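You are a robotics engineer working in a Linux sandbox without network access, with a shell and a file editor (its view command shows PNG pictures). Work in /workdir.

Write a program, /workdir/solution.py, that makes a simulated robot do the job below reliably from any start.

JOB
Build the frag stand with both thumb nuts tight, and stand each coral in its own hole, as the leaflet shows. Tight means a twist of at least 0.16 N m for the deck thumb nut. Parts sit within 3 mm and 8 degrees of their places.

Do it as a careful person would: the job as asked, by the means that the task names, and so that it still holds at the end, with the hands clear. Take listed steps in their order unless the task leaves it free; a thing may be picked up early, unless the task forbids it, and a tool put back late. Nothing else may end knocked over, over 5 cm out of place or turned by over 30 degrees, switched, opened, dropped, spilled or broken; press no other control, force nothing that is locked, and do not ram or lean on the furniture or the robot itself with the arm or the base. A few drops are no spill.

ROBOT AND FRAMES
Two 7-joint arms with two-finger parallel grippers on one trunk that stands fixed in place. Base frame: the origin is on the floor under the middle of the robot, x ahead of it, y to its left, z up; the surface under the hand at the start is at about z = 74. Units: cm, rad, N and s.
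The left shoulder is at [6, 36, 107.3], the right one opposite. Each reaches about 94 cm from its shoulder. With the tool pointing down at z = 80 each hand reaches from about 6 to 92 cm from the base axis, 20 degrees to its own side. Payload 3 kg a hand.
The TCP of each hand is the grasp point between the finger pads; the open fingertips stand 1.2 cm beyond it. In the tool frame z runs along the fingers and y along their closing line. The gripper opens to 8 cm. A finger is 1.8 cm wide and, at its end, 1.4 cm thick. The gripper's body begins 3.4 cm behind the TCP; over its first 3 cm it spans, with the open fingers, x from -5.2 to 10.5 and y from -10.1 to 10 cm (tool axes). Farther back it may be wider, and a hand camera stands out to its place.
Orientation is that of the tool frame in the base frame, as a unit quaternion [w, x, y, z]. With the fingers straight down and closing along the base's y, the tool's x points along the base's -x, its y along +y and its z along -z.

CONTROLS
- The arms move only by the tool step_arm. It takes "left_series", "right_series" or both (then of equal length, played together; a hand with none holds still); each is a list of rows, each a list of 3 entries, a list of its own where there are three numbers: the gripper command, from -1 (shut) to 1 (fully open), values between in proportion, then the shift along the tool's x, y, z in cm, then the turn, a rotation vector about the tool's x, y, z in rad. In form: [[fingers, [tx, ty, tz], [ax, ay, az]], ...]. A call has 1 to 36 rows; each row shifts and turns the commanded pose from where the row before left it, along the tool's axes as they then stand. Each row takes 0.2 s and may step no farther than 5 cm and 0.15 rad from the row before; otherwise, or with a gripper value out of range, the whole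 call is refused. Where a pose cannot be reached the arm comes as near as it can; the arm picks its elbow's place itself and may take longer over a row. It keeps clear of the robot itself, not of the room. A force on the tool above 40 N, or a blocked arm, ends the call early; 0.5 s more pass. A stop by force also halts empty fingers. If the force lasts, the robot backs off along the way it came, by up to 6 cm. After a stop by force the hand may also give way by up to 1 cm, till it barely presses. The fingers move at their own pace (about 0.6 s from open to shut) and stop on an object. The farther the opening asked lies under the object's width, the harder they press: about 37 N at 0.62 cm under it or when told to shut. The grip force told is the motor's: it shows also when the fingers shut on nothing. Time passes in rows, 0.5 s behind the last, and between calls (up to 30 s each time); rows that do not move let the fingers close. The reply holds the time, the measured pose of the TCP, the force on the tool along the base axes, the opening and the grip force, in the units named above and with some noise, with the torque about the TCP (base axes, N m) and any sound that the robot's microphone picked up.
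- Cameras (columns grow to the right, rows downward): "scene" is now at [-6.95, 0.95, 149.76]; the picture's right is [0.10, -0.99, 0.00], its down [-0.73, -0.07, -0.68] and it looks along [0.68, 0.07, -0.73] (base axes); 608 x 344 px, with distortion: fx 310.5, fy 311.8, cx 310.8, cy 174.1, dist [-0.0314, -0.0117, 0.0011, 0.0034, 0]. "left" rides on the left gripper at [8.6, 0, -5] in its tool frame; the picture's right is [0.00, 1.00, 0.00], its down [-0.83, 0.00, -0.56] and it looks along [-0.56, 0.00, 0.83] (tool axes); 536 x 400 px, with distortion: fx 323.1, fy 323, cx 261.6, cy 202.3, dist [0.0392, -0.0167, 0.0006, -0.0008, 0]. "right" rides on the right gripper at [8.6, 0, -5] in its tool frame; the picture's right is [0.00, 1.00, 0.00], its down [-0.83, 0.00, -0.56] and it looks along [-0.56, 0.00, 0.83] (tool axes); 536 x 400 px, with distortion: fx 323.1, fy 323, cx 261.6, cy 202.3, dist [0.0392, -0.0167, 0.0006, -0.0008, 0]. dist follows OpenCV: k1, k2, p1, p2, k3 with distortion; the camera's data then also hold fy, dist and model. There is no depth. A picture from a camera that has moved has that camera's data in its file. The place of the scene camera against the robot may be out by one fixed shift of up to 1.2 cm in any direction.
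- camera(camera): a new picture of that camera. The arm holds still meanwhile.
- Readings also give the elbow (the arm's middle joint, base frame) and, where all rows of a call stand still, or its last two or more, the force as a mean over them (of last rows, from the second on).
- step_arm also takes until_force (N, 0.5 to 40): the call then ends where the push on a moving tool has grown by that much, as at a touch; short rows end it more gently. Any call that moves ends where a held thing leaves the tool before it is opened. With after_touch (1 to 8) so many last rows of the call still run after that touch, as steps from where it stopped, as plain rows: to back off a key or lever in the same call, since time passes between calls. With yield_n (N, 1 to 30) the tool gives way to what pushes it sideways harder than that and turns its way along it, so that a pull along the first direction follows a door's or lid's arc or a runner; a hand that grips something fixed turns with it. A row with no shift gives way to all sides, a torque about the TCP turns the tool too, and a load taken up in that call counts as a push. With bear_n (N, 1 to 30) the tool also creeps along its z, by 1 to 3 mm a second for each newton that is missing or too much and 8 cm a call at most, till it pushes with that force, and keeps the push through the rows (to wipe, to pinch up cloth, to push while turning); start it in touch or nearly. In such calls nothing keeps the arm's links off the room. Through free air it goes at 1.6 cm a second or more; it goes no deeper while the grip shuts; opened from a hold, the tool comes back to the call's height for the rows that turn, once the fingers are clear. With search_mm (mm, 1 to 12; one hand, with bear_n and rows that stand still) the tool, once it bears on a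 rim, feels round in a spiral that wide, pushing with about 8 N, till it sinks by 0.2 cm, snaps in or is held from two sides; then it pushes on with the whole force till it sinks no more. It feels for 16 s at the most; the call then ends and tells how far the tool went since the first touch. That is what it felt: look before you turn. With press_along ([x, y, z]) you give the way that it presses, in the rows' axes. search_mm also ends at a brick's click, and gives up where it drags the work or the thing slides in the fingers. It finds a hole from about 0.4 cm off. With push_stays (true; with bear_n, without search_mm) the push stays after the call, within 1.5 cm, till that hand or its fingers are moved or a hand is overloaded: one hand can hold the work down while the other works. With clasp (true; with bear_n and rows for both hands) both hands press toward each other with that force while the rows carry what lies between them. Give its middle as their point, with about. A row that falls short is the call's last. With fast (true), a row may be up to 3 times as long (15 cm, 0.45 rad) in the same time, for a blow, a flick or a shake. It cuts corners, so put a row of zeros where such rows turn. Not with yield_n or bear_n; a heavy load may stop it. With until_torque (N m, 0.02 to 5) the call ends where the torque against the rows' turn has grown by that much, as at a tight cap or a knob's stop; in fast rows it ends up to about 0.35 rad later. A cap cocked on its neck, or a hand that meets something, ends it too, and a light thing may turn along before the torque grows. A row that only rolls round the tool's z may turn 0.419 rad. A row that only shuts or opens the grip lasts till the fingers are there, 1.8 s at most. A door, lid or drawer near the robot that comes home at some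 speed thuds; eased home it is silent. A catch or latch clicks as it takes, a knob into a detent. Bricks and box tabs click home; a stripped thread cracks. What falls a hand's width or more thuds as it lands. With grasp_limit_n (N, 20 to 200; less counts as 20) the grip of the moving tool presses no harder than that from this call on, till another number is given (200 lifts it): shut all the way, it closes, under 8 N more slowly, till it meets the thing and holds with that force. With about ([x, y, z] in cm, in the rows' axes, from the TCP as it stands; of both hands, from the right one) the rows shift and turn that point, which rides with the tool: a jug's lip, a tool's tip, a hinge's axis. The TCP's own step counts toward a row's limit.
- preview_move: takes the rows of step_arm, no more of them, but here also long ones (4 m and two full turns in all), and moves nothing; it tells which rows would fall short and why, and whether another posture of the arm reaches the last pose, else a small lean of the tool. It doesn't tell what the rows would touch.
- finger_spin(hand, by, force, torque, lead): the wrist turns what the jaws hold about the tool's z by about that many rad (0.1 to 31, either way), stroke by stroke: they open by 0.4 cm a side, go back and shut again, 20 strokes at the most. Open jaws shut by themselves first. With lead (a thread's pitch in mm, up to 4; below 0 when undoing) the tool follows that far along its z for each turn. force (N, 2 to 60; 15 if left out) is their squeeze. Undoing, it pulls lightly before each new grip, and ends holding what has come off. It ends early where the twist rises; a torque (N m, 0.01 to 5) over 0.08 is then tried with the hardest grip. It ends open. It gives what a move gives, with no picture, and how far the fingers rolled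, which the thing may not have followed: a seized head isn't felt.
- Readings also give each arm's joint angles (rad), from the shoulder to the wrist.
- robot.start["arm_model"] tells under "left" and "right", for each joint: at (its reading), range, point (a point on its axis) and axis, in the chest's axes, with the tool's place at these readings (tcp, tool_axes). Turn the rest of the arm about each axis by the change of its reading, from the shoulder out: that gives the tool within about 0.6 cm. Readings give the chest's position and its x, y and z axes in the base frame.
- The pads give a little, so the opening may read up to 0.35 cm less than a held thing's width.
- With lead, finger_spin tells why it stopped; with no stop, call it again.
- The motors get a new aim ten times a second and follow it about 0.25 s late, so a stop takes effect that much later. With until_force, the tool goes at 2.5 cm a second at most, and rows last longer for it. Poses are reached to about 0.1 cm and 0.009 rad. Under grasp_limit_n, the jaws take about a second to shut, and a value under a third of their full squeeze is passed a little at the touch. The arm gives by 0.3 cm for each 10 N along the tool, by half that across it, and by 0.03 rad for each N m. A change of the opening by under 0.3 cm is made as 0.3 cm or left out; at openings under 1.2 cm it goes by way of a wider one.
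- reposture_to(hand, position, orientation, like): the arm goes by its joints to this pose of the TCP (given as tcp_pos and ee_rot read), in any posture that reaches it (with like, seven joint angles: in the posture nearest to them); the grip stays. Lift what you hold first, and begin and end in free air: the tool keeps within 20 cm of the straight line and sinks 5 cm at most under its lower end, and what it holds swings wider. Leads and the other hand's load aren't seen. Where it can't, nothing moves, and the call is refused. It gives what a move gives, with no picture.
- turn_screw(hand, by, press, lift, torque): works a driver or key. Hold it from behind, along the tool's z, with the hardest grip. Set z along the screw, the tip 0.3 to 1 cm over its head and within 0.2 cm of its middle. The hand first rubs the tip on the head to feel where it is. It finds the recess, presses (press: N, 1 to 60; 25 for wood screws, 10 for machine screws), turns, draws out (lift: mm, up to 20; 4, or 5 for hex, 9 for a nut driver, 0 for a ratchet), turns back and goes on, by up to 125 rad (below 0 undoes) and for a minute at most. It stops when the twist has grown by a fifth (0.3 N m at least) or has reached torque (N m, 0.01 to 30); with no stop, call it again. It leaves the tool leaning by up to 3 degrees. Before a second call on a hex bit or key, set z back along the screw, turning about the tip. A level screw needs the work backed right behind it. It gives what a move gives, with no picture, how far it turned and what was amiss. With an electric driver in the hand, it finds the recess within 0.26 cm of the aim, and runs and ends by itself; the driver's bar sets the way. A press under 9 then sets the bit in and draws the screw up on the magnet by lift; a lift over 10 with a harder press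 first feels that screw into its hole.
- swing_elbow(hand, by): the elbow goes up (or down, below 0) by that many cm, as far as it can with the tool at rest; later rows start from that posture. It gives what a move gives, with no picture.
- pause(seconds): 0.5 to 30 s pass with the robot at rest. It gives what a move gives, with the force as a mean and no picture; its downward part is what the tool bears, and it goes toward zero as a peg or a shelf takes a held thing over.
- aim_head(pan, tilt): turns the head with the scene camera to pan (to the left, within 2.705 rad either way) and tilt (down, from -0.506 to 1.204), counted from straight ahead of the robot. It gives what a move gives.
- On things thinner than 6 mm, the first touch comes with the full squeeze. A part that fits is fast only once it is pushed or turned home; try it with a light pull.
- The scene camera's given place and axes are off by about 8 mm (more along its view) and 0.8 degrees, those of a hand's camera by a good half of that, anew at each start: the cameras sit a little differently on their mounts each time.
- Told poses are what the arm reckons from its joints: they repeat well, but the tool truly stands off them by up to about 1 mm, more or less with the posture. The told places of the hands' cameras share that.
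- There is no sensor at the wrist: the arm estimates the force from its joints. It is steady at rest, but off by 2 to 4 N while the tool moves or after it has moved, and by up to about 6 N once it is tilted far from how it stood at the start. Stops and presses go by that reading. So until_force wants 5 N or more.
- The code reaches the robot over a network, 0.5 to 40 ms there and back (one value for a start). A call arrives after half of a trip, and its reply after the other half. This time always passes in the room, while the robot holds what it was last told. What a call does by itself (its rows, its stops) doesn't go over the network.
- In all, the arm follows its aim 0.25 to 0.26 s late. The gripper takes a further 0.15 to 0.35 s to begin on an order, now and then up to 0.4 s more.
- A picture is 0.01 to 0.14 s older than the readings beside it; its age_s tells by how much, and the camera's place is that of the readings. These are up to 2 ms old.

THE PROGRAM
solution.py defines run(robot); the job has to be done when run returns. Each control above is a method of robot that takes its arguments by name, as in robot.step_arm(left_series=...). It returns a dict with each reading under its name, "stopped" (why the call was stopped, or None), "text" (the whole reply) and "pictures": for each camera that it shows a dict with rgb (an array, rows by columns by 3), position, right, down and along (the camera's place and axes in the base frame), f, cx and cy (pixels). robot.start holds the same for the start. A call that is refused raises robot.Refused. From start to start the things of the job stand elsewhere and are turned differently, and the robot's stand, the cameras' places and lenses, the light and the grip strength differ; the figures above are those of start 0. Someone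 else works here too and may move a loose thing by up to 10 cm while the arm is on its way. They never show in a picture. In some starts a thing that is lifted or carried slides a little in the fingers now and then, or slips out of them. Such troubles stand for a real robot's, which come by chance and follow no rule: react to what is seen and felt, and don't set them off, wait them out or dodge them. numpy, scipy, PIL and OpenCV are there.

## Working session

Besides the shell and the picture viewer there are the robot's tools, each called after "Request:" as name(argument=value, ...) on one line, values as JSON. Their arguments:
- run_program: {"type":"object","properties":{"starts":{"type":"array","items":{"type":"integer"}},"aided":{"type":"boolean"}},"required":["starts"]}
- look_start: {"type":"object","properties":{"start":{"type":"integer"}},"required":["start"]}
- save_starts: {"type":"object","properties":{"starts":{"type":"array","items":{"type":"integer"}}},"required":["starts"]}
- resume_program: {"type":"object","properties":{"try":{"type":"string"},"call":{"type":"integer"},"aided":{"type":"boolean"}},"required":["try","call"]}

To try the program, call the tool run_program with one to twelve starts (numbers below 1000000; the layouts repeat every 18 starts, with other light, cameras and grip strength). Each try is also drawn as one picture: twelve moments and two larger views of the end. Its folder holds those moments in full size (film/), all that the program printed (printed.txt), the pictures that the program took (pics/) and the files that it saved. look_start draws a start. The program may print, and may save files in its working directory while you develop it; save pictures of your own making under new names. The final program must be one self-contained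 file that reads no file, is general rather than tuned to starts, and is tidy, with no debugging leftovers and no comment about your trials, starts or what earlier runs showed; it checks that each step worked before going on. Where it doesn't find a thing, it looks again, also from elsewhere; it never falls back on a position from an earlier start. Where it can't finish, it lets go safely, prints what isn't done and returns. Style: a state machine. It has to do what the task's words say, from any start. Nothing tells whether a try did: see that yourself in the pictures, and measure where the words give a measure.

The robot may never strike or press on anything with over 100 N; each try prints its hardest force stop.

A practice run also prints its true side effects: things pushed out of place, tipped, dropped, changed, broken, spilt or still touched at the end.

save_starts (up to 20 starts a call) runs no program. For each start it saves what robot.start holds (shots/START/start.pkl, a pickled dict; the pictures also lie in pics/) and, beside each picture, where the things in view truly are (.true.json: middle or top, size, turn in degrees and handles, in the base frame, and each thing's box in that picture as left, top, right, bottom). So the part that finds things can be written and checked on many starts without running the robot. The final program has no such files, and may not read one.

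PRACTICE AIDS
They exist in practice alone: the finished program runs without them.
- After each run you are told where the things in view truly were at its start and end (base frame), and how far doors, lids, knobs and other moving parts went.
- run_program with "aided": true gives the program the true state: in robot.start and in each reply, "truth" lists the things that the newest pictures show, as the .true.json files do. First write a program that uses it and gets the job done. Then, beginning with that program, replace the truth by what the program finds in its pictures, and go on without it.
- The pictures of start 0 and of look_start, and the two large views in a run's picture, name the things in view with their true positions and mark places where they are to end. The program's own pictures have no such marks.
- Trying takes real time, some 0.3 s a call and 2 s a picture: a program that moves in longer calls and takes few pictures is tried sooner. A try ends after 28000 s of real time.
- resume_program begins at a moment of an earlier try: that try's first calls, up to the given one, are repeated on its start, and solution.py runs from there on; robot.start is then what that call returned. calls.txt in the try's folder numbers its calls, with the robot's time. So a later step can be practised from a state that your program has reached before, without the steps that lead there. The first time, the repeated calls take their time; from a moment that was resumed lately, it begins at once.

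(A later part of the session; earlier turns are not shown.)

View /workdir/tmp/m0.png

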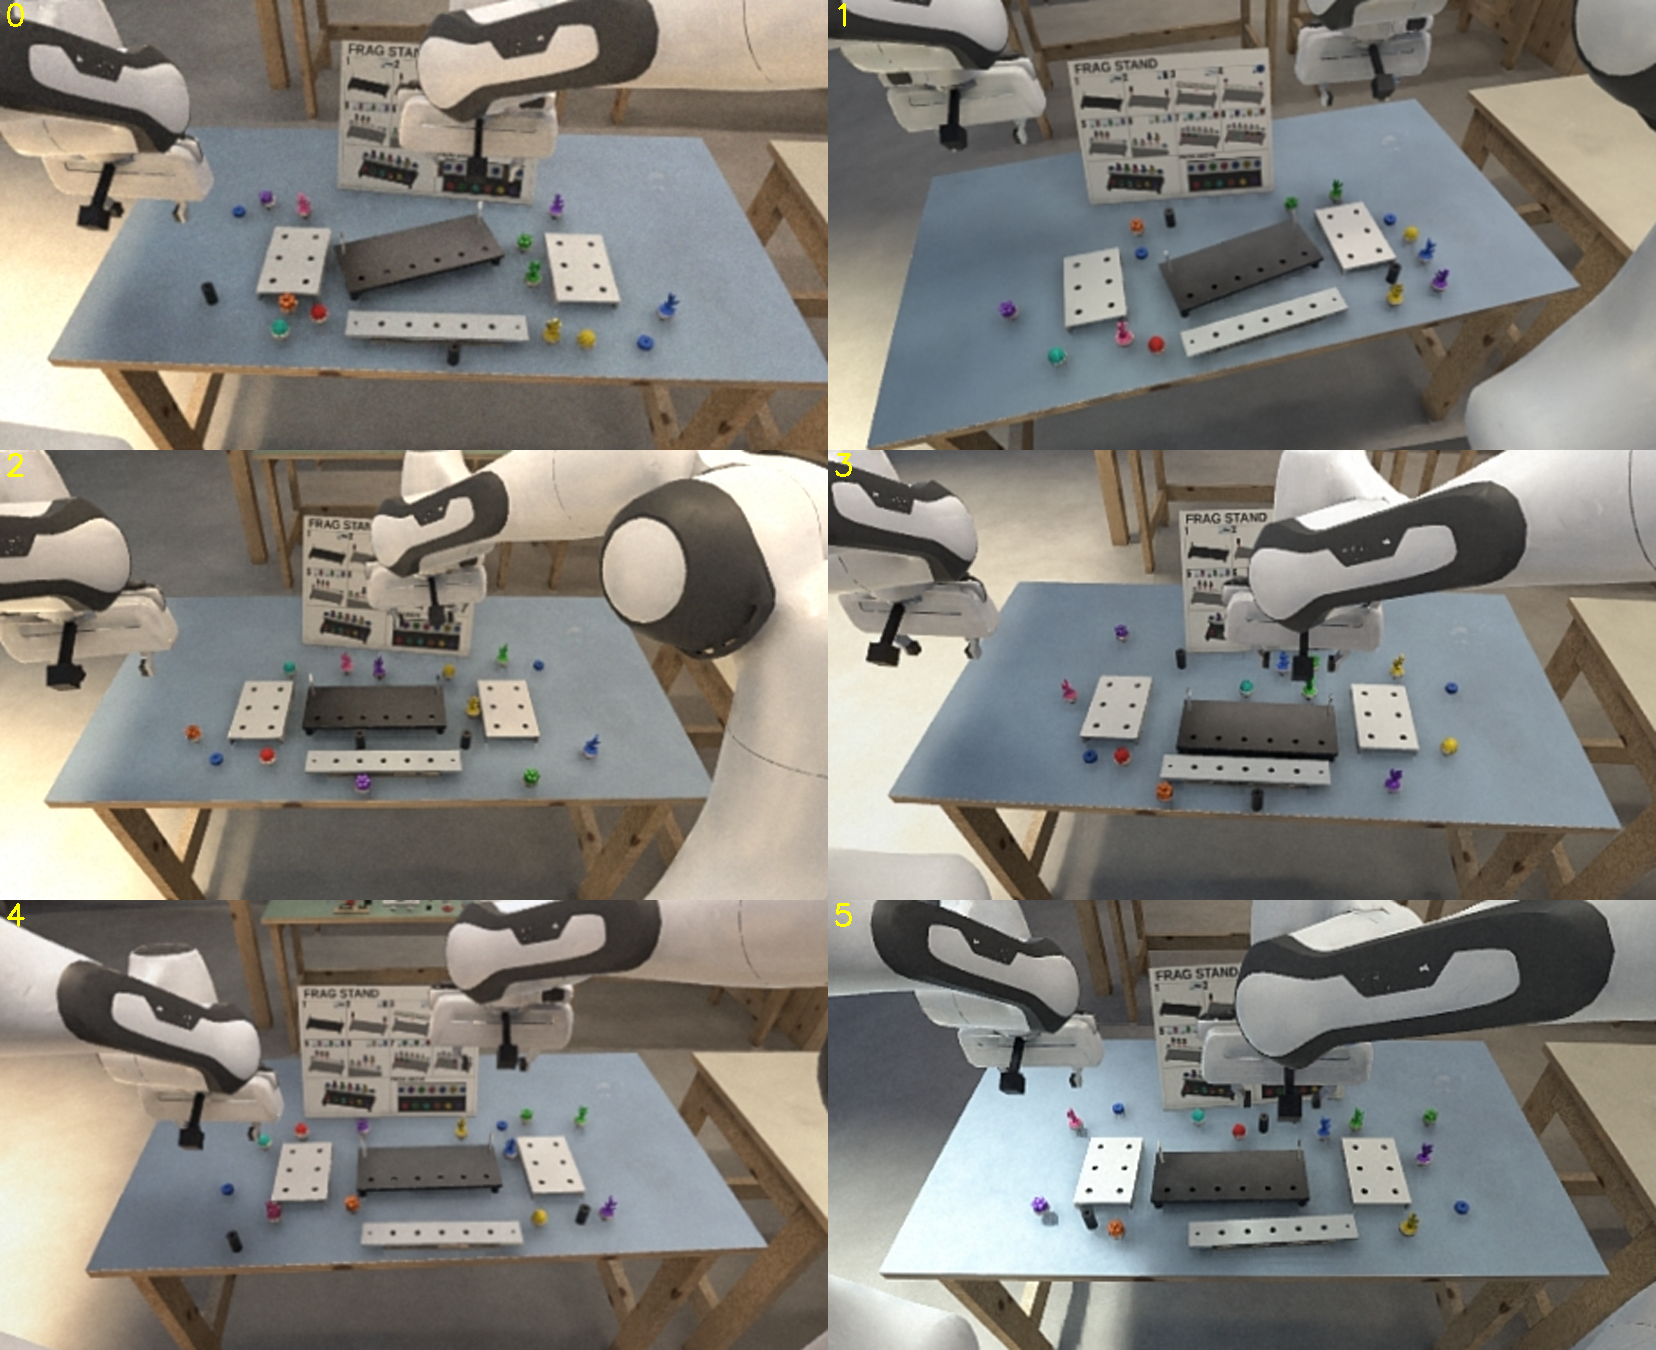

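View /workdir/tmp/m1.png

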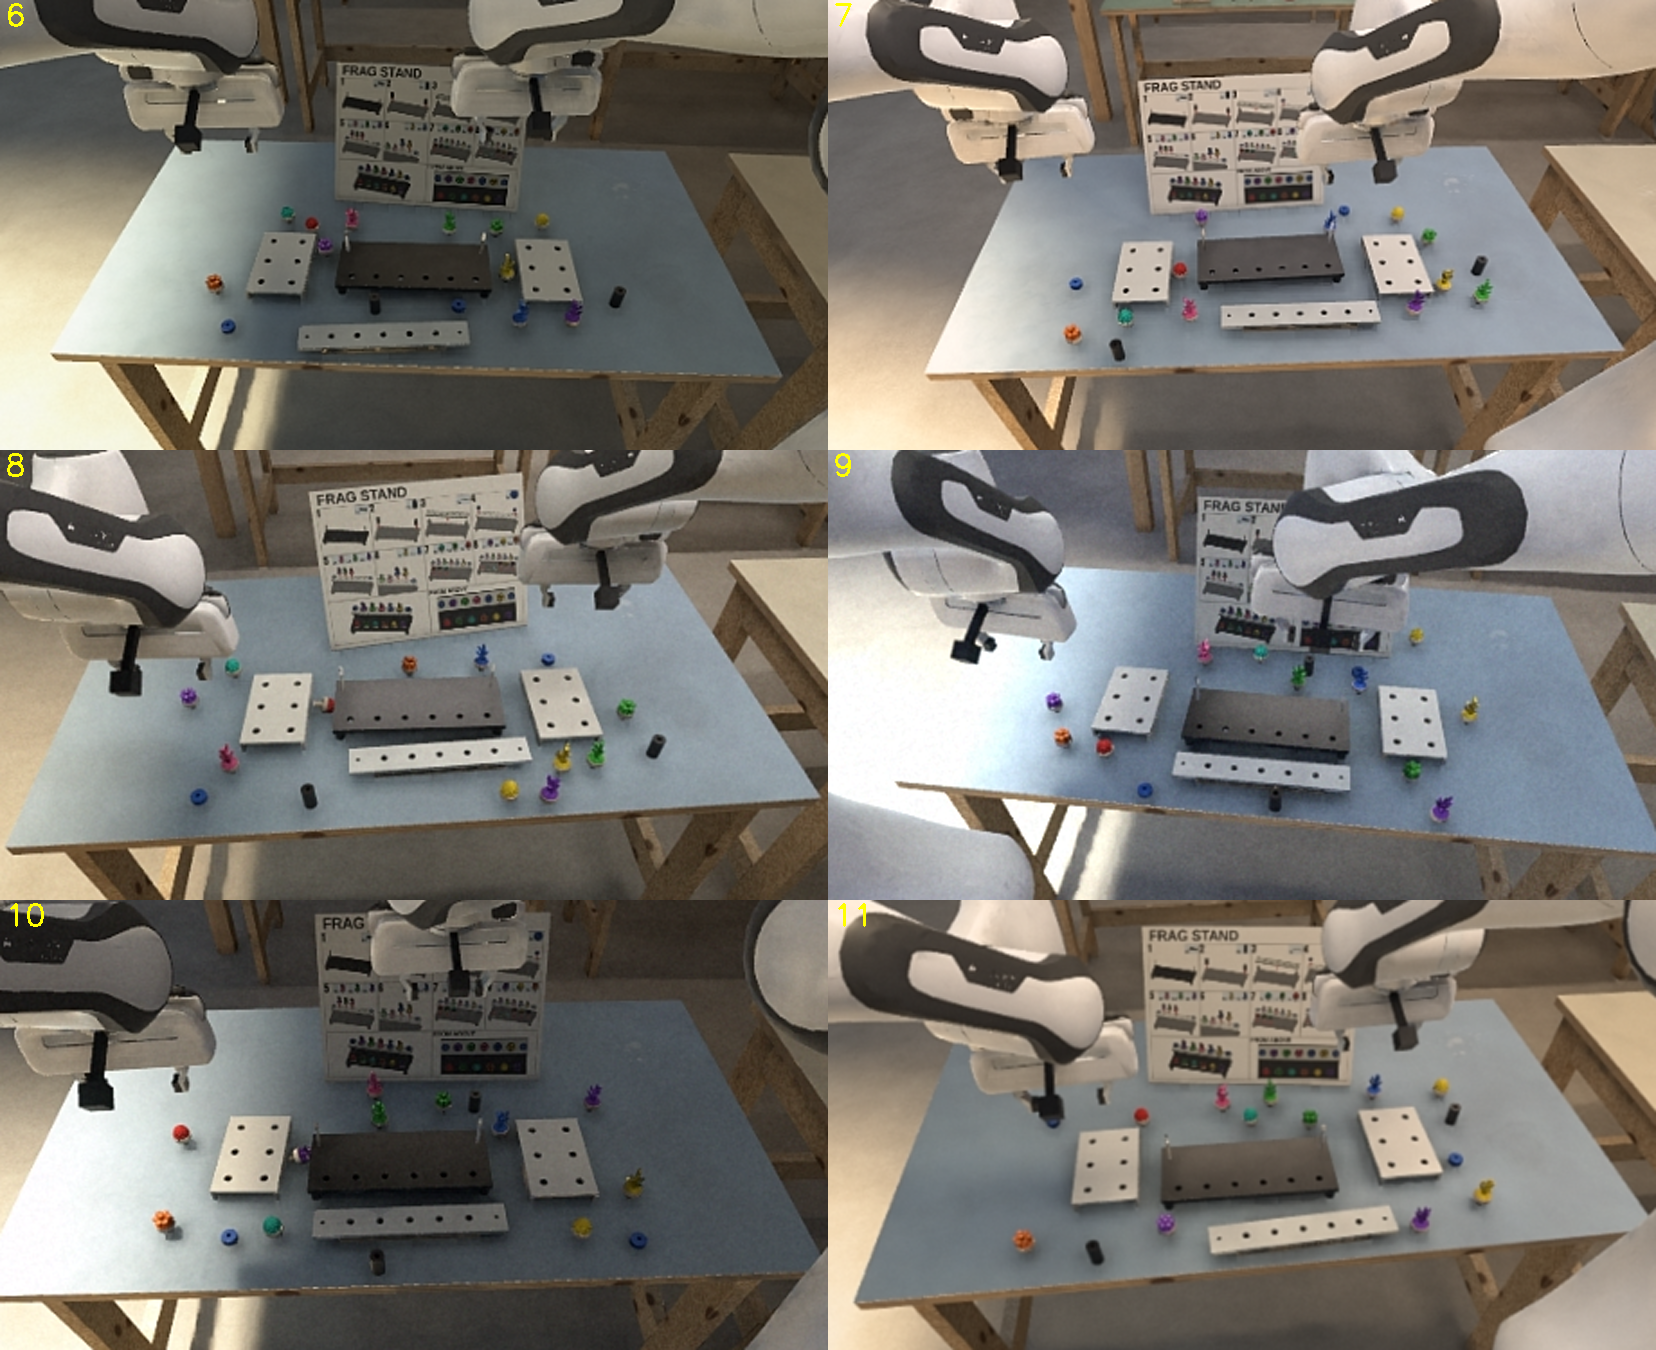

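View /workdir/tmp/m2.png

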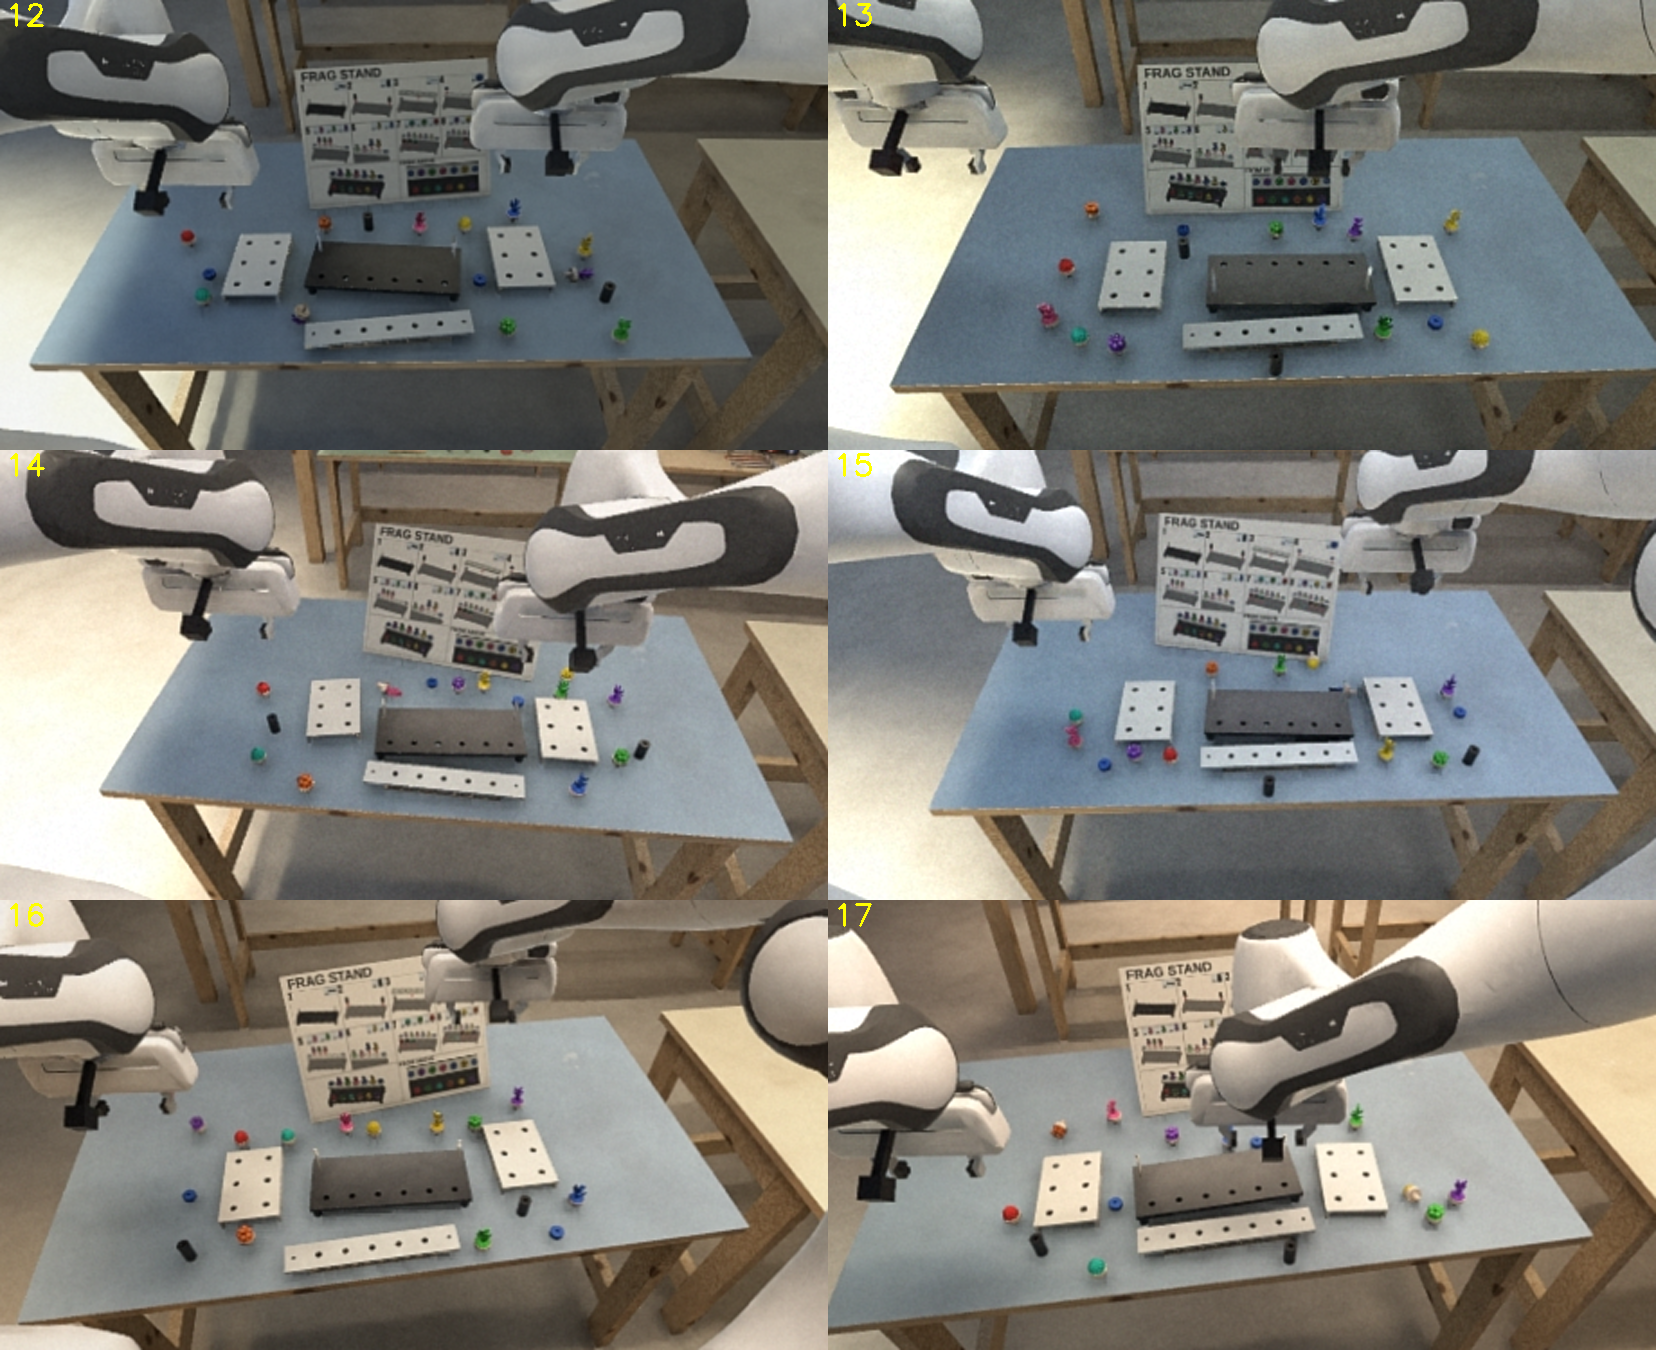

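Request:
save_starts(starts=[18,19,20,21,22,23,24,25,26,27,28,29,30,31,32,33,34,35])

```text
shots/18: start.pkl, pics/000_scene.true.json, pics/000_right.true.json, pics/000_left.true.json
shots/19: start.pkl, pics/000_scene.true.json, pics/000_right.true.json, pics/000_left.true.json
shots/20: start.pkl, pics/000_scene.true.json, pics/000_right.true.json, pics/000_left.true.json
shots/21: start.pkl, pics/000_scene.true.json, pics/000_right.true.json, pics/000_left.true.json
shots/22: start.pkl, pics/000_scene.true.json, pics/000_right.true.json, pics/000_left.true.json
shots/23: start.pkl, pics/000_scene.true.json, pics/000_right.true.json, pics/000_left.true.json
shots/24: start.pkl, pics/000_scene.true.json, pics/000_right.true.json, pics/000_left.true.json
shots/25: start.pkl, pics/000_scene.true.json, pics/000_right.true.json, pics/000_left.true.json
shots/26: start.pkl, pics/000_scene.true.json, pics/000_right.true.json, pics/000_left.true.json
shots/27: start.pkl, pics/000_scene.true.json, pics/000_right.true.json, pics/000_left.true.json
shots/28: start.pkl, pics/000_scene.true.json, pics/000_right.true.json, pics/000_left.true.json
shots/29: start.pkl, pics/000_scene.true.json, pics/000_right.true.json, pics/000_left.true.json
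shots/30: start.pkl, pics/000_scene.true.json, pics/000_right.true.json, pics/000_left.true.json
shots/31: start.pkl, pics/000_scene.true.json, pics/000_right.true.json, pics/000_left.true.json
shots/32: start.pkl, pics/000_scene.true.json, pics/000_right.true.json, pics/000_left.true.json
shots/33: start.pkl, pics/000_scene.true.json, pics/000_right.true.json, pics/000_left.true.json
shots/34: start.pkl, pics/000_scene.true.json, pics/000_right.true.json, pics/000_left.true.json
shots/35: start.pkl, pics/000_scene.true.json, pics/000_right.true.json, pics/000_left.true.json
```

```bash
cd /workdir; python3 - <<'E'
import json,pickle
def load(s):
    th={}
    for c in ['scene','left','right']:
        for t in json.load(open(f'/workdir/shots/{s}/pics/000_{c}.true.json'))['things']:
            th[(t['name'],tuple(t['centre']))]=t
    return th
for s in range(36):
    th=load(s)
    st=pickle.load(open(f'shots/{s}/start.pkl','rb'))
    b=[t for t in th.values() if t['name']=='frag stand base'][0]
    print(s,b['centre'],b['yaw'],st['left_tcp_pos'],st['right_tcp_pos'],st['head pan, tilt'],st['pictures']['left']['f'],st['pictures']['right']['f'],st['pictures']['scene']['f'])
    for t in th.values():
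        if t['tilt']!=0: print('     ',{k:v for k,v in t.items() if k!='box'})
E
```

```text
0 [68.7, 6.7, 78.3] -66.0 [47.06, 41.47, 102.07] [57.01, -1.65, 104.3] [0.099, 0.822] 323.1 323.1 310.5
1 [55.3, -9.8, 78.3] -74.0 [60.15, 27.69, 106.51] [62.4, -30.37, 105.93] [-0.155, 0.887] 323.1 323.1 271.2
2 [69.0, -5.6, 78.3] -96.0 [48.01, 30.5, 108.5] [66.24, -15.41, 100.25] [-0.133, 0.813] 323.1 323.1 273.5
3 [60.3, 2.9, 78.3] -88.0 [46.77, 47.87, 104.0] [48.4, -2.93, 103.63] [0.086, 0.84] 323.1 323.1 285.4
4 [68.7, -2.8, 78.3] -86.0 [51.66, 29.95, 99.79] [58.61, -11.9, 108.89] [0.014, 0.792] 323.1 323.1 273.7
5 [53.6, 3.0, 78.3] -88.0 [52.72, 31.69, 100.7] [40.8, -4.73, 107.43] [0.017, 0.873] 323.1 323.1 265.2
6 [67.4, -4.1, 78.3] -94.0 [59.59, 24.65, 109.81] [61.1, -18.82, 109.95] [-0.054, 0.798] 323.1 323.1 294.7
7 [66.4, -15.5, 78.3] -94.0 [61.74, 23.56, 105.34] [55.84, -27.11, 103.91] [-0.141, 0.815] 323.1 323.1 274.1
8 [66.1, -1.8, 78.3] -89.0 [49.47, 31.01, 100.29] [64.99, -25.89, 99.61] [-0.017, 0.834] 323.1 323.1 313.2
      {'name': 'red dome coral', 'centre': [67.2, 15.0, 75.5], 'size': [3.0, 3.0, 4.4], 'yaw': -132.0, 'tilt': 109, 'foot_top_z': [73.0, 78.0]}
9 [61.5, 11.7, 78.3] -85.0 [46.8, 47.04, 99.68] [53.75, 3.14, 103.01] [0.201, 0.836] 323.1 323.1 302.8
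10 [56.4, -3.0, 78.3] -93.0 [46.83, 27.89, 104.84] [62.28, -10.51, 105.25] [-0.094, 0.873] 323.1 323.1 321.3
      {'name': 'purple polyp coral', 'centre': [59.8, 13.9, 75.5], 'size': [3.0, 3.0, 4.2], 'yaw': 28.0, 'tilt': 68, 'foot_top_z': [72.8, 78.2]}
11 [56.8, -11.8, 78.3] -94.0 [52.91, 13.53, 99.57] [58.73, -31.38, 99.7] [-0.154, 0.85] 323.1 323.1 310.2
12 [63.6, 10.5, 78.3] -92.0 [47.29, 34.34, 106.25] [55.11, -13.72, 107.24] [0.037, 0.808] 323.1 323.1 287.2
      {'name': 'purple branch coral', 'centre': [63.9, -28.1, 75.4], 'size': [3.0, 3.0, 6.5], 'yaw': -165.0, 'tilt': 91, 'foot_top_z': [73.6, 77.3]}
      {'name': 'purple polyp coral', 'centre': [51.9, 25.1, 76.1], 'size': [3.0, 3.0, 4.2], 'yaw': 133.0, 'tilt': 151, 'foot_top_z': [73.3, 78.8]}
13 [63.4, -2.4, 78.3] 94.0 [52.47, 45.83, 107.78] [54.32, -3.65, 107.62] [0.073, 0.812] 323.1 323.1 303.2
14 [63.0, -0.7, 78.3] -86.0 [49.45, 31.29, 109.44] [51.09, -15.51, 106.52] [0.086, 0.815] 323.1 323.1 275.0
      {'name': 'pink branch coral', 'centre': [76.0, 13.3, 75.2], 'size': [3.0, 3.0, 6.6], 'yaw': 168.0, 'tilt': 107, 'foot_top_z': [72.7, 77.7]}
15 [66.1, -9.6, 78.3] -92.0 [57.02, 27.42, 103.95] [64.14, -26.67, 107.28] [-0.024, 0.81] 323.1 323.1 278.5
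      {'name': 'blue branch coral', 'centre': [73.6, -24.5, 75.3], 'size': [3.1, 3.0, 6.5], 'yaw': -15.0, 'tilt': 99, 'foot_top_z': [73.1, 77.6]}
      {'name': 'yellow dome coral', 'centre': [83.9, -19.2, 75.6], 'size': [3.0, 3.0, 4.4], 'yaw': -72.0, 'tilt': 116, 'foot_top_z': [72.7, 78.4]}
16 [52.9, 3.1, 78.3] -88.0 [43.34, 36.57, 105.63] [63.94, -13.59, 104.51] [-0.028, 0.885] 323.1 323.1 272.2
17 [61.6, 3.2, 78.3] -80.0 [39.12, 35.42, 104.14] [48.27, -4.82, 99.62] [-0.021, 0.833] 323.1 323.1 300.0
      {'name': 'orange polyp coral', 'centre': [77.9, 35.8, 75.5], 'size': [3.0, 3.0, 4.2], 'yaw': 94.0, 'tilt': 96, 'foot_top_z': [73.4, 77.6]}
      {'name': 'yellow dome coral', 'centre': [58.4, -32.7, 75.5], 'size': [3.0, 3.0, 4.4], 'yaw': 102.0, 'tilt': 109, 'foot_top_z': [73.3, 77.6]}
18 [68.7, 6.7, 78.3] -66.0 [41.59, 39.26, 107.64] [58.56, -0.54, 103.62] [0.113, 0.831] 323.1 323.1 276.6
19 [55.3, -9.8, 78.3] -74.0 [61.36, 28.79, 109.59] [49.57, -23.36, 104.31] [-0.002, 0.883] 323.1 323.1 282.6
20 [69.0, -5.6, 78.3] -96.0 [61.72, 29.16, 109.16] [49.52, -18.97, 100.35] [-0.068, 0.824] 323.1 323.1 318.0
21 [60.3, 2.9, 78.3] -88.0 [41.1, 34.58, 100.7] [55.75, 1.35, 108.94] [0.108, 0.834] 323.1 323.1 296.1
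22 [68.7, -2.8, 78.3] -86.0 [49.17, 29.67, 100.1] [62.92, -10.21, 106.23] [-0.096, 0.853] 323.1 323.1 265.6
23 [53.6, 3.0, 78.3] -88.0 [51.49, 32.38, 100.92] [66.53, -19.03, 107.0] [-0.129, 0.895] 323.1 323.1 271.6
24 [67.4, -4.1, 78.3] -94.0 [58.65, 36.12, 105.97] [55.45, -21.77, 105.48] [-0.091, 0.799] 323.1 323.1 268.0
25 [66.4, -15.5, 78.3] -94.0 [58.69, 16.89, 99.61] [52.32, -22.86, 99.9] [-0.127, 0.812] 323.1 323.1 311.5
26 [66.1, -1.8, 78.3] -89.0 [55.42, 23.86, 104.77] [61.9, -23.06, 107.09] [0.051, 0.85] 323.1 323.1 296.5
      {'name': 'red dome coral', 'centre': [67.2, 15.0, 75.5], 'size': [3.0, 3.0, 4.4], 'yaw': -132.0, 'tilt': 109, 'foot_top_z': [73.0, 78.0]}
27 [61.5, 11.7, 78.3] -85.0 [41.83, 52.62, 103.2] [45.74, -49.47, 104.93] [0.218, 0.85] 323.1 323.1 314.6
28 [56.4, -3.0, 78.3] -93.0 [47.6, 27.62, 101.69] [66.23, -18.29, 101.49] [-0.124, 0.876] 323.1 323.1 275.9
      {'name': 'purple polyp coral', 'centre': [59.8, 13.9, 75.5], 'size': [3.0, 3.0, 4.2], 'yaw': 28.0, 'tilt': 68, 'foot_top_z': [72.8, 78.2]}
29 [56.8, -11.8, 78.3] -94.0 [63.85, 22.7, 102.93] [64.46, -27.14, 100.54] [-0.236, 0.873] 323.1 323.1 295.7
30 [63.6, 10.5, 78.3] -92.0 [56.63, 40.65, 100.13] [40.76, -4.92, 107.75] [0.087, 0.845] 323.1 323.1 270.3
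      {'name': 'purple branch coral', 'centre': [63.9, -28.1, 75.4], 'size': [3.0, 3.0, 6.5], 'yaw': -165.0, 'tilt': 91, 'foot_top_z': [73.6, 77.3]}
      {'name': 'purple polyp coral', 'centre': [51.9, 25.1, 76.1], 'size': [3.0, 3.0, 4.2], 'yaw': 133.0, 'tilt': 151, 'foot_top_z': [73.3, 78.8]}
31 [63.4, -2.4, 78.3] 94.0 [51.18, 42.04, 110.12] [55.35, -3.31, 105.79] [0.07, 0.831] 323.1 323.1 268.2
32 [63.0, -0.7, 78.3] -86.0 [46.56, 22.86, 108.15] [49.14, -18.16, 107.54] [0.023, 0.82] 323.1 323.1 282.7
      {'name': 'pink branch coral', 'centre': [76.0, 13.3, 75.2], 'size': [3.0, 3.0, 6.6], 'yaw': 168.0, 'tilt': 107, 'foot_top_z': [72.7, 77.7]}
33 [66.1, -9.6, 78.3] -92.0 [57.02, 18.94, 105.89] [60.52, -28.21, 109.09] [-0.075, 0.817] 323.1 323.1 296.7
      {'name': 'blue branch coral', 'centre': [73.6, -24.5, 75.3], 'size': [3.1, 3.0, 6.5], 'yaw': -15.0, 'tilt': 99, 'foot_top_z': [73.1, 77.6]}
      {'name': 'yellow dome coral', 'centre': [83.9, -19.2, 75.6], 'size': [3.0, 3.0, 4.4], 'yaw': -72.0, 'tilt': 116, 'foot_top_z': [72.7, 78.4]}
34 [52.9, 3.1, 78.3] -88.0 [55.89, 39.06, 110.2] [40.89, -3.66, 106.04] [0.068, 0.873] 323.1 323.1 273.4
35 [61.6, 3.2, 78.3] -80.0 [48.24, 42.43, 100.4] [40.7, -5.01, 109.48] [-0.017, 0.827] 323.1 323.1 291.9
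      {'name': 'orange polyp coral', 'centre': [77.9, 35.8, 75.5], 'size': [3.0, 3.0, 4.2], 'yaw': 94.0, 'tilt': 96, 'foot_top_z': [73.4, 77.6]}
      {'name': 'yellow dome coral', 'centre': [58.4, -32.7, 75.5], 'size': [3.0, 3.0, 4.4], 'yaw': 102.0, 'tilt': 109, 'foot_top_z': [73.3, 77.6]}
```

```bash
cd /workdir; cat > lib0.py <<'E'
import math, time, pickle
import numpy as np, cv2
from scipy.spatial.transform import Rotation as Rot

def q2R(q):
    return Rot.from_quat([q[1],q[2],q[3],q[0]]).as_matrix()
def R2q(R):
    x,y,z,w=Rot.from_matrix(R).as_quat(); return [float(w),float(x),float(y),float(z)]
def rz(a): return Rot.from_rotvec([0,0,a]).as_matrix()
def ry(a): return Rot.from_rotvec([0,a,0]).as_matrix()
def rx(a): return Rot.from_rotvec([a,0,0]).as_matrix()
DOWN=np.diag([-1.,1,-1])
def down(yaw=0,pitch=0):
    return rz(yaw)@ry(-pitch)@DOWN
class B:
    def __init__(s,robot):
        s.r=robot; s.last=robot.start; s.g={'left':1,'right':1}; s.n=0
    def pose(s,h):
        return np.array(s.last[h+'_tcp_pos'],float),q2R(s.last[h+'_ee_rot'])
    def rows(s,h,p,R,g=None,step=4.0,turn=0.14):
        p0,R0=s.pose(h)
        if R is None: R=R0
        if g is None: g=s.g[h]
        s.g[h]=g
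        rv=Rot.from_matrix(R0.T@R).as_rotvec()
        n=max(1,math.ceil(np.linalg.norm(p-p0)/step),math.ceil(np.linalg.norm(rv)/turn))
        out=[];Rc=R0
        for i in range(n):
            out.append([g,[float(v) for v in Rc.T@(p-p0)/n],[float(v) for v in rv/n]])
            Rc=Rc@Rot.from_rotvec(rv/n).as_matrix()
        return out
    def go(s,h,p,R=None,g=None,step=4.0,turn=0.14,**kw):
        p=np.array(p,float)
        rows=s.rows(h,p,R,g,step,turn)
        for i in range(0,len(rows),36):
            s.last=s.r.step_arm(**{h+'_series':rows[i:i+36]},**kw)
        print('go',h,np.round(p,2),'->',s.last[h+'_tcp_pos'],s.last[h+'_ee_rot'],s.last[h+'_force'],s.last[h+'_width'],s.last['stopped'],list(s.last.get('pictures',{}).keys()),s.last['time_s'])
        return s.last
    def shot(s,c,name=None):
        t=time.time()
        r=s.r.camera(camera=c); s.last=r
        pic=r['pictures'][c]
        s.n+=1
        pickle.dump(r,open(name or f'shot{s.n:03d}.pkl','wb'))
        return pic
E
cat > exp1.py <<'E'
def run(robot):
    b=B(robot)
    print([a for a in dir(robot) if not a.startswith('_')])
    r=b.go('right',[70,-3,105],down(0,0.5))
    print(r['text']); print(r.keys())
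    b.shot('right'); print(b.last['text'])
    b.go('right',[80,-3,102],down(0,0.55)); b.shot('right')
    b.go('right',[83,-9,92],down(0,0.55)); b.shot('right')
    b.go('right',[83,7,92],down(0,0.55)); b.shot('right')
    b.go('right',[86,-9,102],down(0,0.55)); b.shot('right')
    b.go('right',[86,7,102],down(0,0.55)); b.shot('right')
    b.go('right',[66,0,100],down(0,0)); b.shot('right')
    b.go('right',[52,-19,84],down(0,0)); b.shot('right')
    b.go('right',[50,-19,86],down(0,0.6)); b.shot('right')
    b.go('right',[45,0,90],down(0,0.6)); b.shot('right')
    b.go('right',[40,0,80],down(0,0.8)); b.shot('right')
    b.go('right',[45,-20,100],down(0,0)); b.shot('scene')
E
cat lib0.py exp1.py > solution.py
```

```text
(no output)
```

Request:
run_program(starts=[0], aided=true)

```text
start 0: the program crashed; ended at 1 s after 2 calls; force stops 0; side effects: none; picture: runs/004_start0/film.png
truly, at the start (base frame, cm): frag stand base middle [68.7, 6.7, 78.3], turned -66.0 degrees; upper deck middle [51.5, 2.1, 76.2], turned -87.0 degrees; deck spacer middle [55.2, 42.7, 76.0], turned -155.0 degrees; deck spacer middle [46.5, -1.0, 76.0], turned 99.0 degrees; purple branch coral middle [83.6, -20.1, 77.3], turned -142.0 degrees; green branch coral middle [64.2, -14.4, 77.3], turned 150.0 degrees; pink branch coral middle [78.8, 31.0, 77.3], turned -120.0 degrees; blue branch coral middle [58.5, -37.1, 77.3], turned -151.0 degrees; yellow branch coral middle [51.4, -16.9, 77.3], turned -61.0 degrees; red dome coral middle [52.1, 22.2, 76.2], turned -117.0 degrees; green polyp coral middle [72.8, -13.3, 76.1], turned -105.0 degrees; teal dome coral middle [48.2, 28.0, 76.2], turned 102.0 degrees; orange polyp coral middle [53.8, 28.0, 76.1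], turned -169.0 degrees; yellow dome coral middle [50.9, -22.4, 76.2], turned 19.0 degrees; purple polyp coral middle [81.1, 39.4, 76.1], turned -93.0 degrees; deck thumb nut middle [78.4, 44.8, 74.8], turned 36.0 degrees
truly, at the end (base frame, cm): frag stand base middle [68.7, 6.7, 78.3], turned -66.0 degrees; upper deck middle [51.5, 2.1, 76.2], turned -87.0 degrees; deck spacer middle [55.2, 42.7, 76.0], turned -155.0 degrees; deck spacer middle [46.5, -1.0, 76.0], turned 99.0 degrees; purple branch coral middle [83.6, -20.1, 77.3], turned -142.0 degrees; green branch coral middle [64.2, -14.4, 77.3], turned 150.0 degrees; pink branch coral middle [78.8, 31.0, 77.3], turned -120.0 degrees; blue branch coral middle [58.5, -37.1, 77.3], turned -151.0 degrees; yellow branch coral middle [51.4, -16.9, 77.3], turned -61.0 degrees; red dome coral middle [52.1, 22.2, 76.2], turned -117.0 degrees; green polyp coral middle [72.8, -13.3, 76.1], turned -105.0 degrees; teal dome coral middle [48.2, 28.0, 76.2], turned 102.0 degrees; orange polyp coral middle [53.8, 28.0, 76.1], turned -169.0 degrees; yellow dome coral middle [50.9, -22.4, 76.2], turned 19.0 degrees; purple polyp coral middle [81.1, 39.4, 76.1], turned -93.0 degrees; deck thumb nut middle [78.4, 44.8, 74.8], turned 36.0 degrees
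['Refused', 'start']
go right [ 70.  -3. 105.] -> [69.87, -2.89, 105.08] [0.245, 0.001, 0.969, 0.001] [2.0, 0.4, 0.3] 8.0 None [] 1.4
time_s: 1.4
left_tcp_pos: [47.04, 41.47, 102.08]
left_ee_rot: [0.0, -0.001, 1.0, 0.0]
left_force: [-1.5, 0.6, 1.5]
left_ft_torque: [-0.05, -0.1, -0.01]
left_width: 8.0
left_finger_force: 0.1
left_joint angles: [-0.178, -0.34, 0.045, 2.573, 0.019, 0.909, -0.147]
left_elbow: [3.29, 35.1, 139.81]
right_tcp_pos: [69.87, -2.89, 105.08]
right_ee_rot: [0.245, 0.001, 0.969, 0.001]
right_force: [2.0, 0.4, 0.3]
right_ft_torque: [-0.07, 0.28, -0.1]
right_width: 8.0
right_finger_force: 0.1
right_joint angles: [0.534, 0.356, -0.035, 1.784, -0.398, 0.597, 0.791]
right_elbow: [22.3, -26.71, 134.1]
right joints allow a turn about the tool's z of: [2.094, -4.712]
chest position: [-0.04, 0.01, 107.3]
chest axes: [[1.0, 0.0, 0.0003], [0.0, 1.0, 0.0], [-0.0003, 0.0, 1.0]]
head pan, tilt: [0.099, 0.822]
dict_keys(['stopped', 'text', 'time_s', 'left_tcp_pos', 'left_ee_rot', 'left_force', 'left_ft_torque', 'left_width', 'left_finger_force', 'left_joint angles', 'left_elbow', 'right_tcp_pos', 'right_ee_rot', 'right_force', 'right_ft_torque', 'right_width', 'right_finger_force', 'right_joint angles', 'right_elbow', "right joints allow a turn about the tool's z of", 'chest position', 'chest axes', 'head pan, tilt', 'truth', 'pictures'])
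taken
Traceback (most recent call last):
  File "solution.py", line 52, in run
    b.go('right',[80,-3,102],down(0,0.55)); b.shot('right')
    ~~~~^^^^^^^^^^^^^^^^^^^^^^^^^^^^^^^^^^
  File "solution.py", line 34, in go
    rows=s.rows(h,p,R,g,step,turn)
  File "solution.py", line 21, in rows
    p0,R0=s.pose(h)
          ~~~~~~^^^
  File "solution.py", line 19, in pose
    return np.array(s.last[h+'_tcp_pos'],float),q2R(s.last[h+'_ee_rot'])
                    ~~~~~~^^^^^^^^^^^^^^
KeyError: 'right_tcp_pos'
```

```bash
cd /workdir; sed -i "s/r=s.r.camera(camera=c); s.last=r/r=s.r.camera(camera=c); r['readings']={k:v for k,v in s.last.items() if k not in ('pictures','truth')}; s.cam=r/" lib0.py; sed -i "s/print(b.last\['text'\])/print(b.cam['text'],b.cam.keys())/" exp1.py; cat lib0.py exp1.py > solution.py
```

```text
(no output)
```

Request:
run_program(starts=[0], aided=true)

```text
start 0: the program ran to its end; ended at 20 s after 24 calls; force stops 0; side effects: none; picture: runs/005_start0/film.png
truly, at the start (base frame, cm): frag stand base middle [68.7, 6.7, 78.3], turned -66.0 degrees; upper deck middle [51.5, 2.1, 76.2], turned -87.0 degrees; deck spacer middle [55.2, 42.7, 76.0], turned -155.0 degrees; deck spacer middle [46.5, -1.0, 76.0], turned 99.0 degrees; purple branch coral middle [83.6, -20.1, 77.3], turned -142.0 degrees; green branch coral middle [64.2, -14.4, 77.3], turned 150.0 degrees; pink branch coral middle [78.8, 31.0, 77.3], turned -120.0 degrees; blue branch coral middle [58.5, -37.1, 77.3], turned -151.0 degrees; yellow branch coral middle [51.4, -16.9, 77.3], turned -61.0 degrees; red dome coral middle [52.1, 22.2, 76.2], turned -117.0 degrees; green polyp coral middle [72.8, -13.3, 76.1], turned -105.0 degrees;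 teal dome coral middle [48.2, 28.0, 76.2], turned 102.0 degrees; orange polyp coral middle [53.8, 28.0, 76.1], turned -169.0 degrees; yellow dome coral middle [50.9, -22.4, 76.2], turned 19.0 degrees; purple polyp coral middle [81.1, 39.4, 76.1], turned -93.0 degrees; deck thumb nut middle [78.4, 44.8, 74.8], turned 36.0 degrees
truly, at the end (base frame, cm): frag stand base middle [68.7, 6.7, 78.3], turned -66.0 degrees; upper deck middle [51.5, 2.1, 76.2], turned -87.0 degrees; deck spacer middle [55.2, 42.7, 76.0], turned -155.0 degrees; deck spacer middle [46.5, -1.0, 76.0], turned 99.0 degrees; purple branch coral middle [83.6, -20.1, 77.3], turned -142.0 degrees; green branch coral middle [64.2, -14.4, 77.3], turned 150.0 degrees; pink branch coral middle [78.8, 31.0, 77.3], turned -120.0 degrees; blue branch coral middle [58.5, -37.1, 77.3], turned -151.0 degrees; yellow branch coral middle [51.4, -16.9, 77.3], turned -61.0 degrees; red dome coral middle [52.1, 22.2, 76.2], turned -117.0 degrees; green polyp coral middle [72.8, -13.3, 76.1], turned -105.0 degrees; teal dome coral middle [48.2, 28.0, 76.2], turned 102.0 degrees; orange polyp coral middle [53.8, 28.0, 76.1], turned -169.0 degrees; yellow dome coral middle [50.9, -22.4, 76.2], turned 19.0 degrees; purple polyp coral middle [81.1, 39.4, 76.1], turned -93.0 degrees; deck thumb nut middle [78.4, 44.8, 74.8], turned 36.0 degrees
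e_rot: [0.0, -0.001, 1.0, 0.0]
left_force: [-1.0, 1.4, 0.8]
left_ft_torque: [-0.18, -0.07, -0.02]
left_width: 8.0
left_finger_force: 0.1
left_joint angles: [-0.178, -0.34, 0.045, 2.573, 0.019, 0.909, -0.147]
left_elbow: [3.29, 35.1, 139.81]
right_tcp_pos: [69.97, -2.96, 105.02]
right_ee_rot: [0.245, 0.0, 0.969, -0.002]
right_force: [1.9, 0.1, -1.7]
right_ft_torque: [-0.07, 0.16, -0.09]
right_width: 8.0
right_finger_force: 0.1
right_joint angles: [0.536, 0.356, -0.037, 1.782, -0.401, 0.6, 0.792]
right_elbow: [22.3, -26.71, 134.0]
right joints allow a turn about the tool's z of: [2.094, -4.712]
chest position: [0.0, 0.01, 107.3]
chest axes: [[1.0, 0.0, -0.0001], [0.0, 1.0, 0.0], [0.0001, 0.0, 1.0]]
head pan, tilt: [0.099, 0.822]
dict_keys(['stopped', 'text', 'time_s', 'left_tcp_pos', 'left_ee_rot', 'left_force', 'left_ft_torque', 'left_width', 'left_finger_force', 'left_joint angles', 'left_elbow', 'right_tcp_pos', 'right_ee_rot', 'right_force', 'right_ft_torque', 'right_width', 'right_finger_force', 'right_joint angles', 'right_elbow', "right joints allow a turn about the tool's z of", 'chest position', 'chest axes', 'head pan, tilt', 'truth', 'pictures'])
taken dict_keys(['stopped', 'text', 'taken', 'truth', 'pictures', 'readings'])
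go right [ 80.  -3. 102.] -> [80.02, -3.07, 102.07] [0.271, 0.001, 0.963, 0.001] [1.8, -1.8, -2.0] 8.0 None [] 2.6
go right [83. -9. 92.] -> [83.08, -8.85, 92.04] [0.274, -0.001, 0.962, 0.002] [0.6, 0.1, -1.1] 8.0 None [] 4.0
go right [83.  7. 92.] -> [82.96, 6.87, 91.93] [0.272, 0.002, 0.962, 0.0] [2.2, -1.4, -1.1] 8.0 None [] 5.4
go right [ 86.  -9. 102.] -> [86.07, -8.78, 102.0] [0.272, -0.001, 0.962, 0.001] [1.3, -0.3, -1.1] 8.0 None [] 6.9
go right [ 86.   7. 102.] -> [85.84, 2.91, 101.92] [0.271, -0.003, 0.963, -0.002] [3.5, -1.0, -0.3] 8.0 None [] 8.7
go right [ 66.   0. 100.] -> [65.96, -0.04, 100.07] [0.001, 0.002, 1.0, 0.001] [2.0, -1.0, -1.6] 8.0 None [] 10.8
go right [ 52. -19.  84.] -> [52.0, -19.01, 83.95] [0.001, 0.002, 1.0, 0.002] [0.0, 1.7, -1.4] 8.0 None [] 13.0
go right [ 50. -19.  86.] -> [50.09, -19.08, 86.12] [0.293, -0.003, 0.956, 0.001] [1.6, -1.0, -0.3] 8.0 None [] 14.7
go right [45.  0. 90.] -> [44.98, 0.08, 89.9] [0.297, 0.002, 0.955, -0.003] [2.0, -0.1, 0.1] 8.0 None [] 16.4
go right [40.  0. 80.] -> [40.03, 0.01, 79.95] [0.388, -0.001, 0.922, 0.002] [1.1, -3.1, -0.2] 8.0 None [] 17.6
go right [ 45. -20. 100.] -> [45.02, -19.96, 100.0] [0.002, -0.003, 1.0, -0.002] [-1.7, -0.5, -0.9] 8.0 None [] 20.2
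```

```bash
cd /workdir; ls runs/005_start0 runs/005_start0/pics; cat runs/005_start0/calls.txt | head -30
```

```text
runs/005_start0:
calls.txt
film
film.png
pics
printed.txt
shot001.pkl
shot002.pkl
shot003.pkl
shot004.pkl
shot005.pkl
shot006.pkl
shot007.pkl
shot008.pkl
shot009.pkl
shot010.pkl
shot011.pkl
shot012.pkl
solution.py

runs/005_start0/pics:
000_left.json
000_left.png
000_right.json
000_right.png
000_scene.json
000_scene.png
002_right.json
002_right.png
004_right.json
004_right.png
006_right.json
006_right.png
009_right.json
009_right.png
011_right.json
011_right.png
013_right.json
013_right.png
016_right.json
016_right.png
018_right.json
018_right.png
020_right.json
020_right.png
023_right.json
023_right.png
025_right.json
025_right.png
027_scene.json
027_scene.png
1 1.5 s step_arm
2 1.5 s camera
3 2.6 s step_arm
4 2.7 s camera
5 4.0 s step_arm
6 4.0 s camera
7 5.4 s step_arm
8 5.4 s camera
9 6.9 s step_arm
10 7.0 s camera
11 8.7 s step_arm
12 8.7 s camera
13 10.8 s step_arm
14 10.9 s camera
15 13.0 s step_arm
16 13.0 s camera
17 14.7 s step_arm
18 14.7 s camera
19 16.4 s step_arm
20 16.5 s camera
21 17.6 s step_arm
22 17.6 s camera
23 20.2 s step_arm
24 20.3 s camera
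```

```bash
cd /workdir; cat > tmp/tile.py <<'E'
import cv2, numpy as np, sys
# usage: tile.py out cols scale rot180 files...
out=sys.argv[1]; cols=int(sys.argv[2]); sc=float(sys.argv[3]); rot=int(sys.argv[4])
ims=[]
for f in sys.argv[5:]:
    im=cv2.imread(f)
    if rot and 'scene' not in f: im=im[::-1,::-1].copy()
    im=cv2.resize(im,None,fx=sc,fy=sc,interpolation=cv2.INTER_CUBIC if sc>1 else cv2.INTER_AREA)
    cv2.putText(im,f.split('/')[-1][:-4],(3,14),0,0.5,(0,255,255),1)
    ims.append(im)
H=max(i.shape[0] for i in ims); W=max(i.shape[1] for i in ims)
ims=[cv2.copyMakeBorder(i,0,H-i.shape[0],0,W-i.shape[1],0) for i in ims]
while len(ims)%cols: ims.append(np.zeros_like(ims[0]))
cv2.imwrite(out,np.vstack([np.hstack(ims[i:i+cols]) for i in range(0,len(ims),cols)]))
E
P=runs/005_start0/pics; python3 tmp/tile.py tmp/a.png 1 2.6 1 $P/004_right.png;  python3 tmp/tile.py tmp/b.png 2 1.6 1 $P/006_right.png $P/009_right.png $P/011_right.png $P/013_right.png
```

```text
(no output)
```

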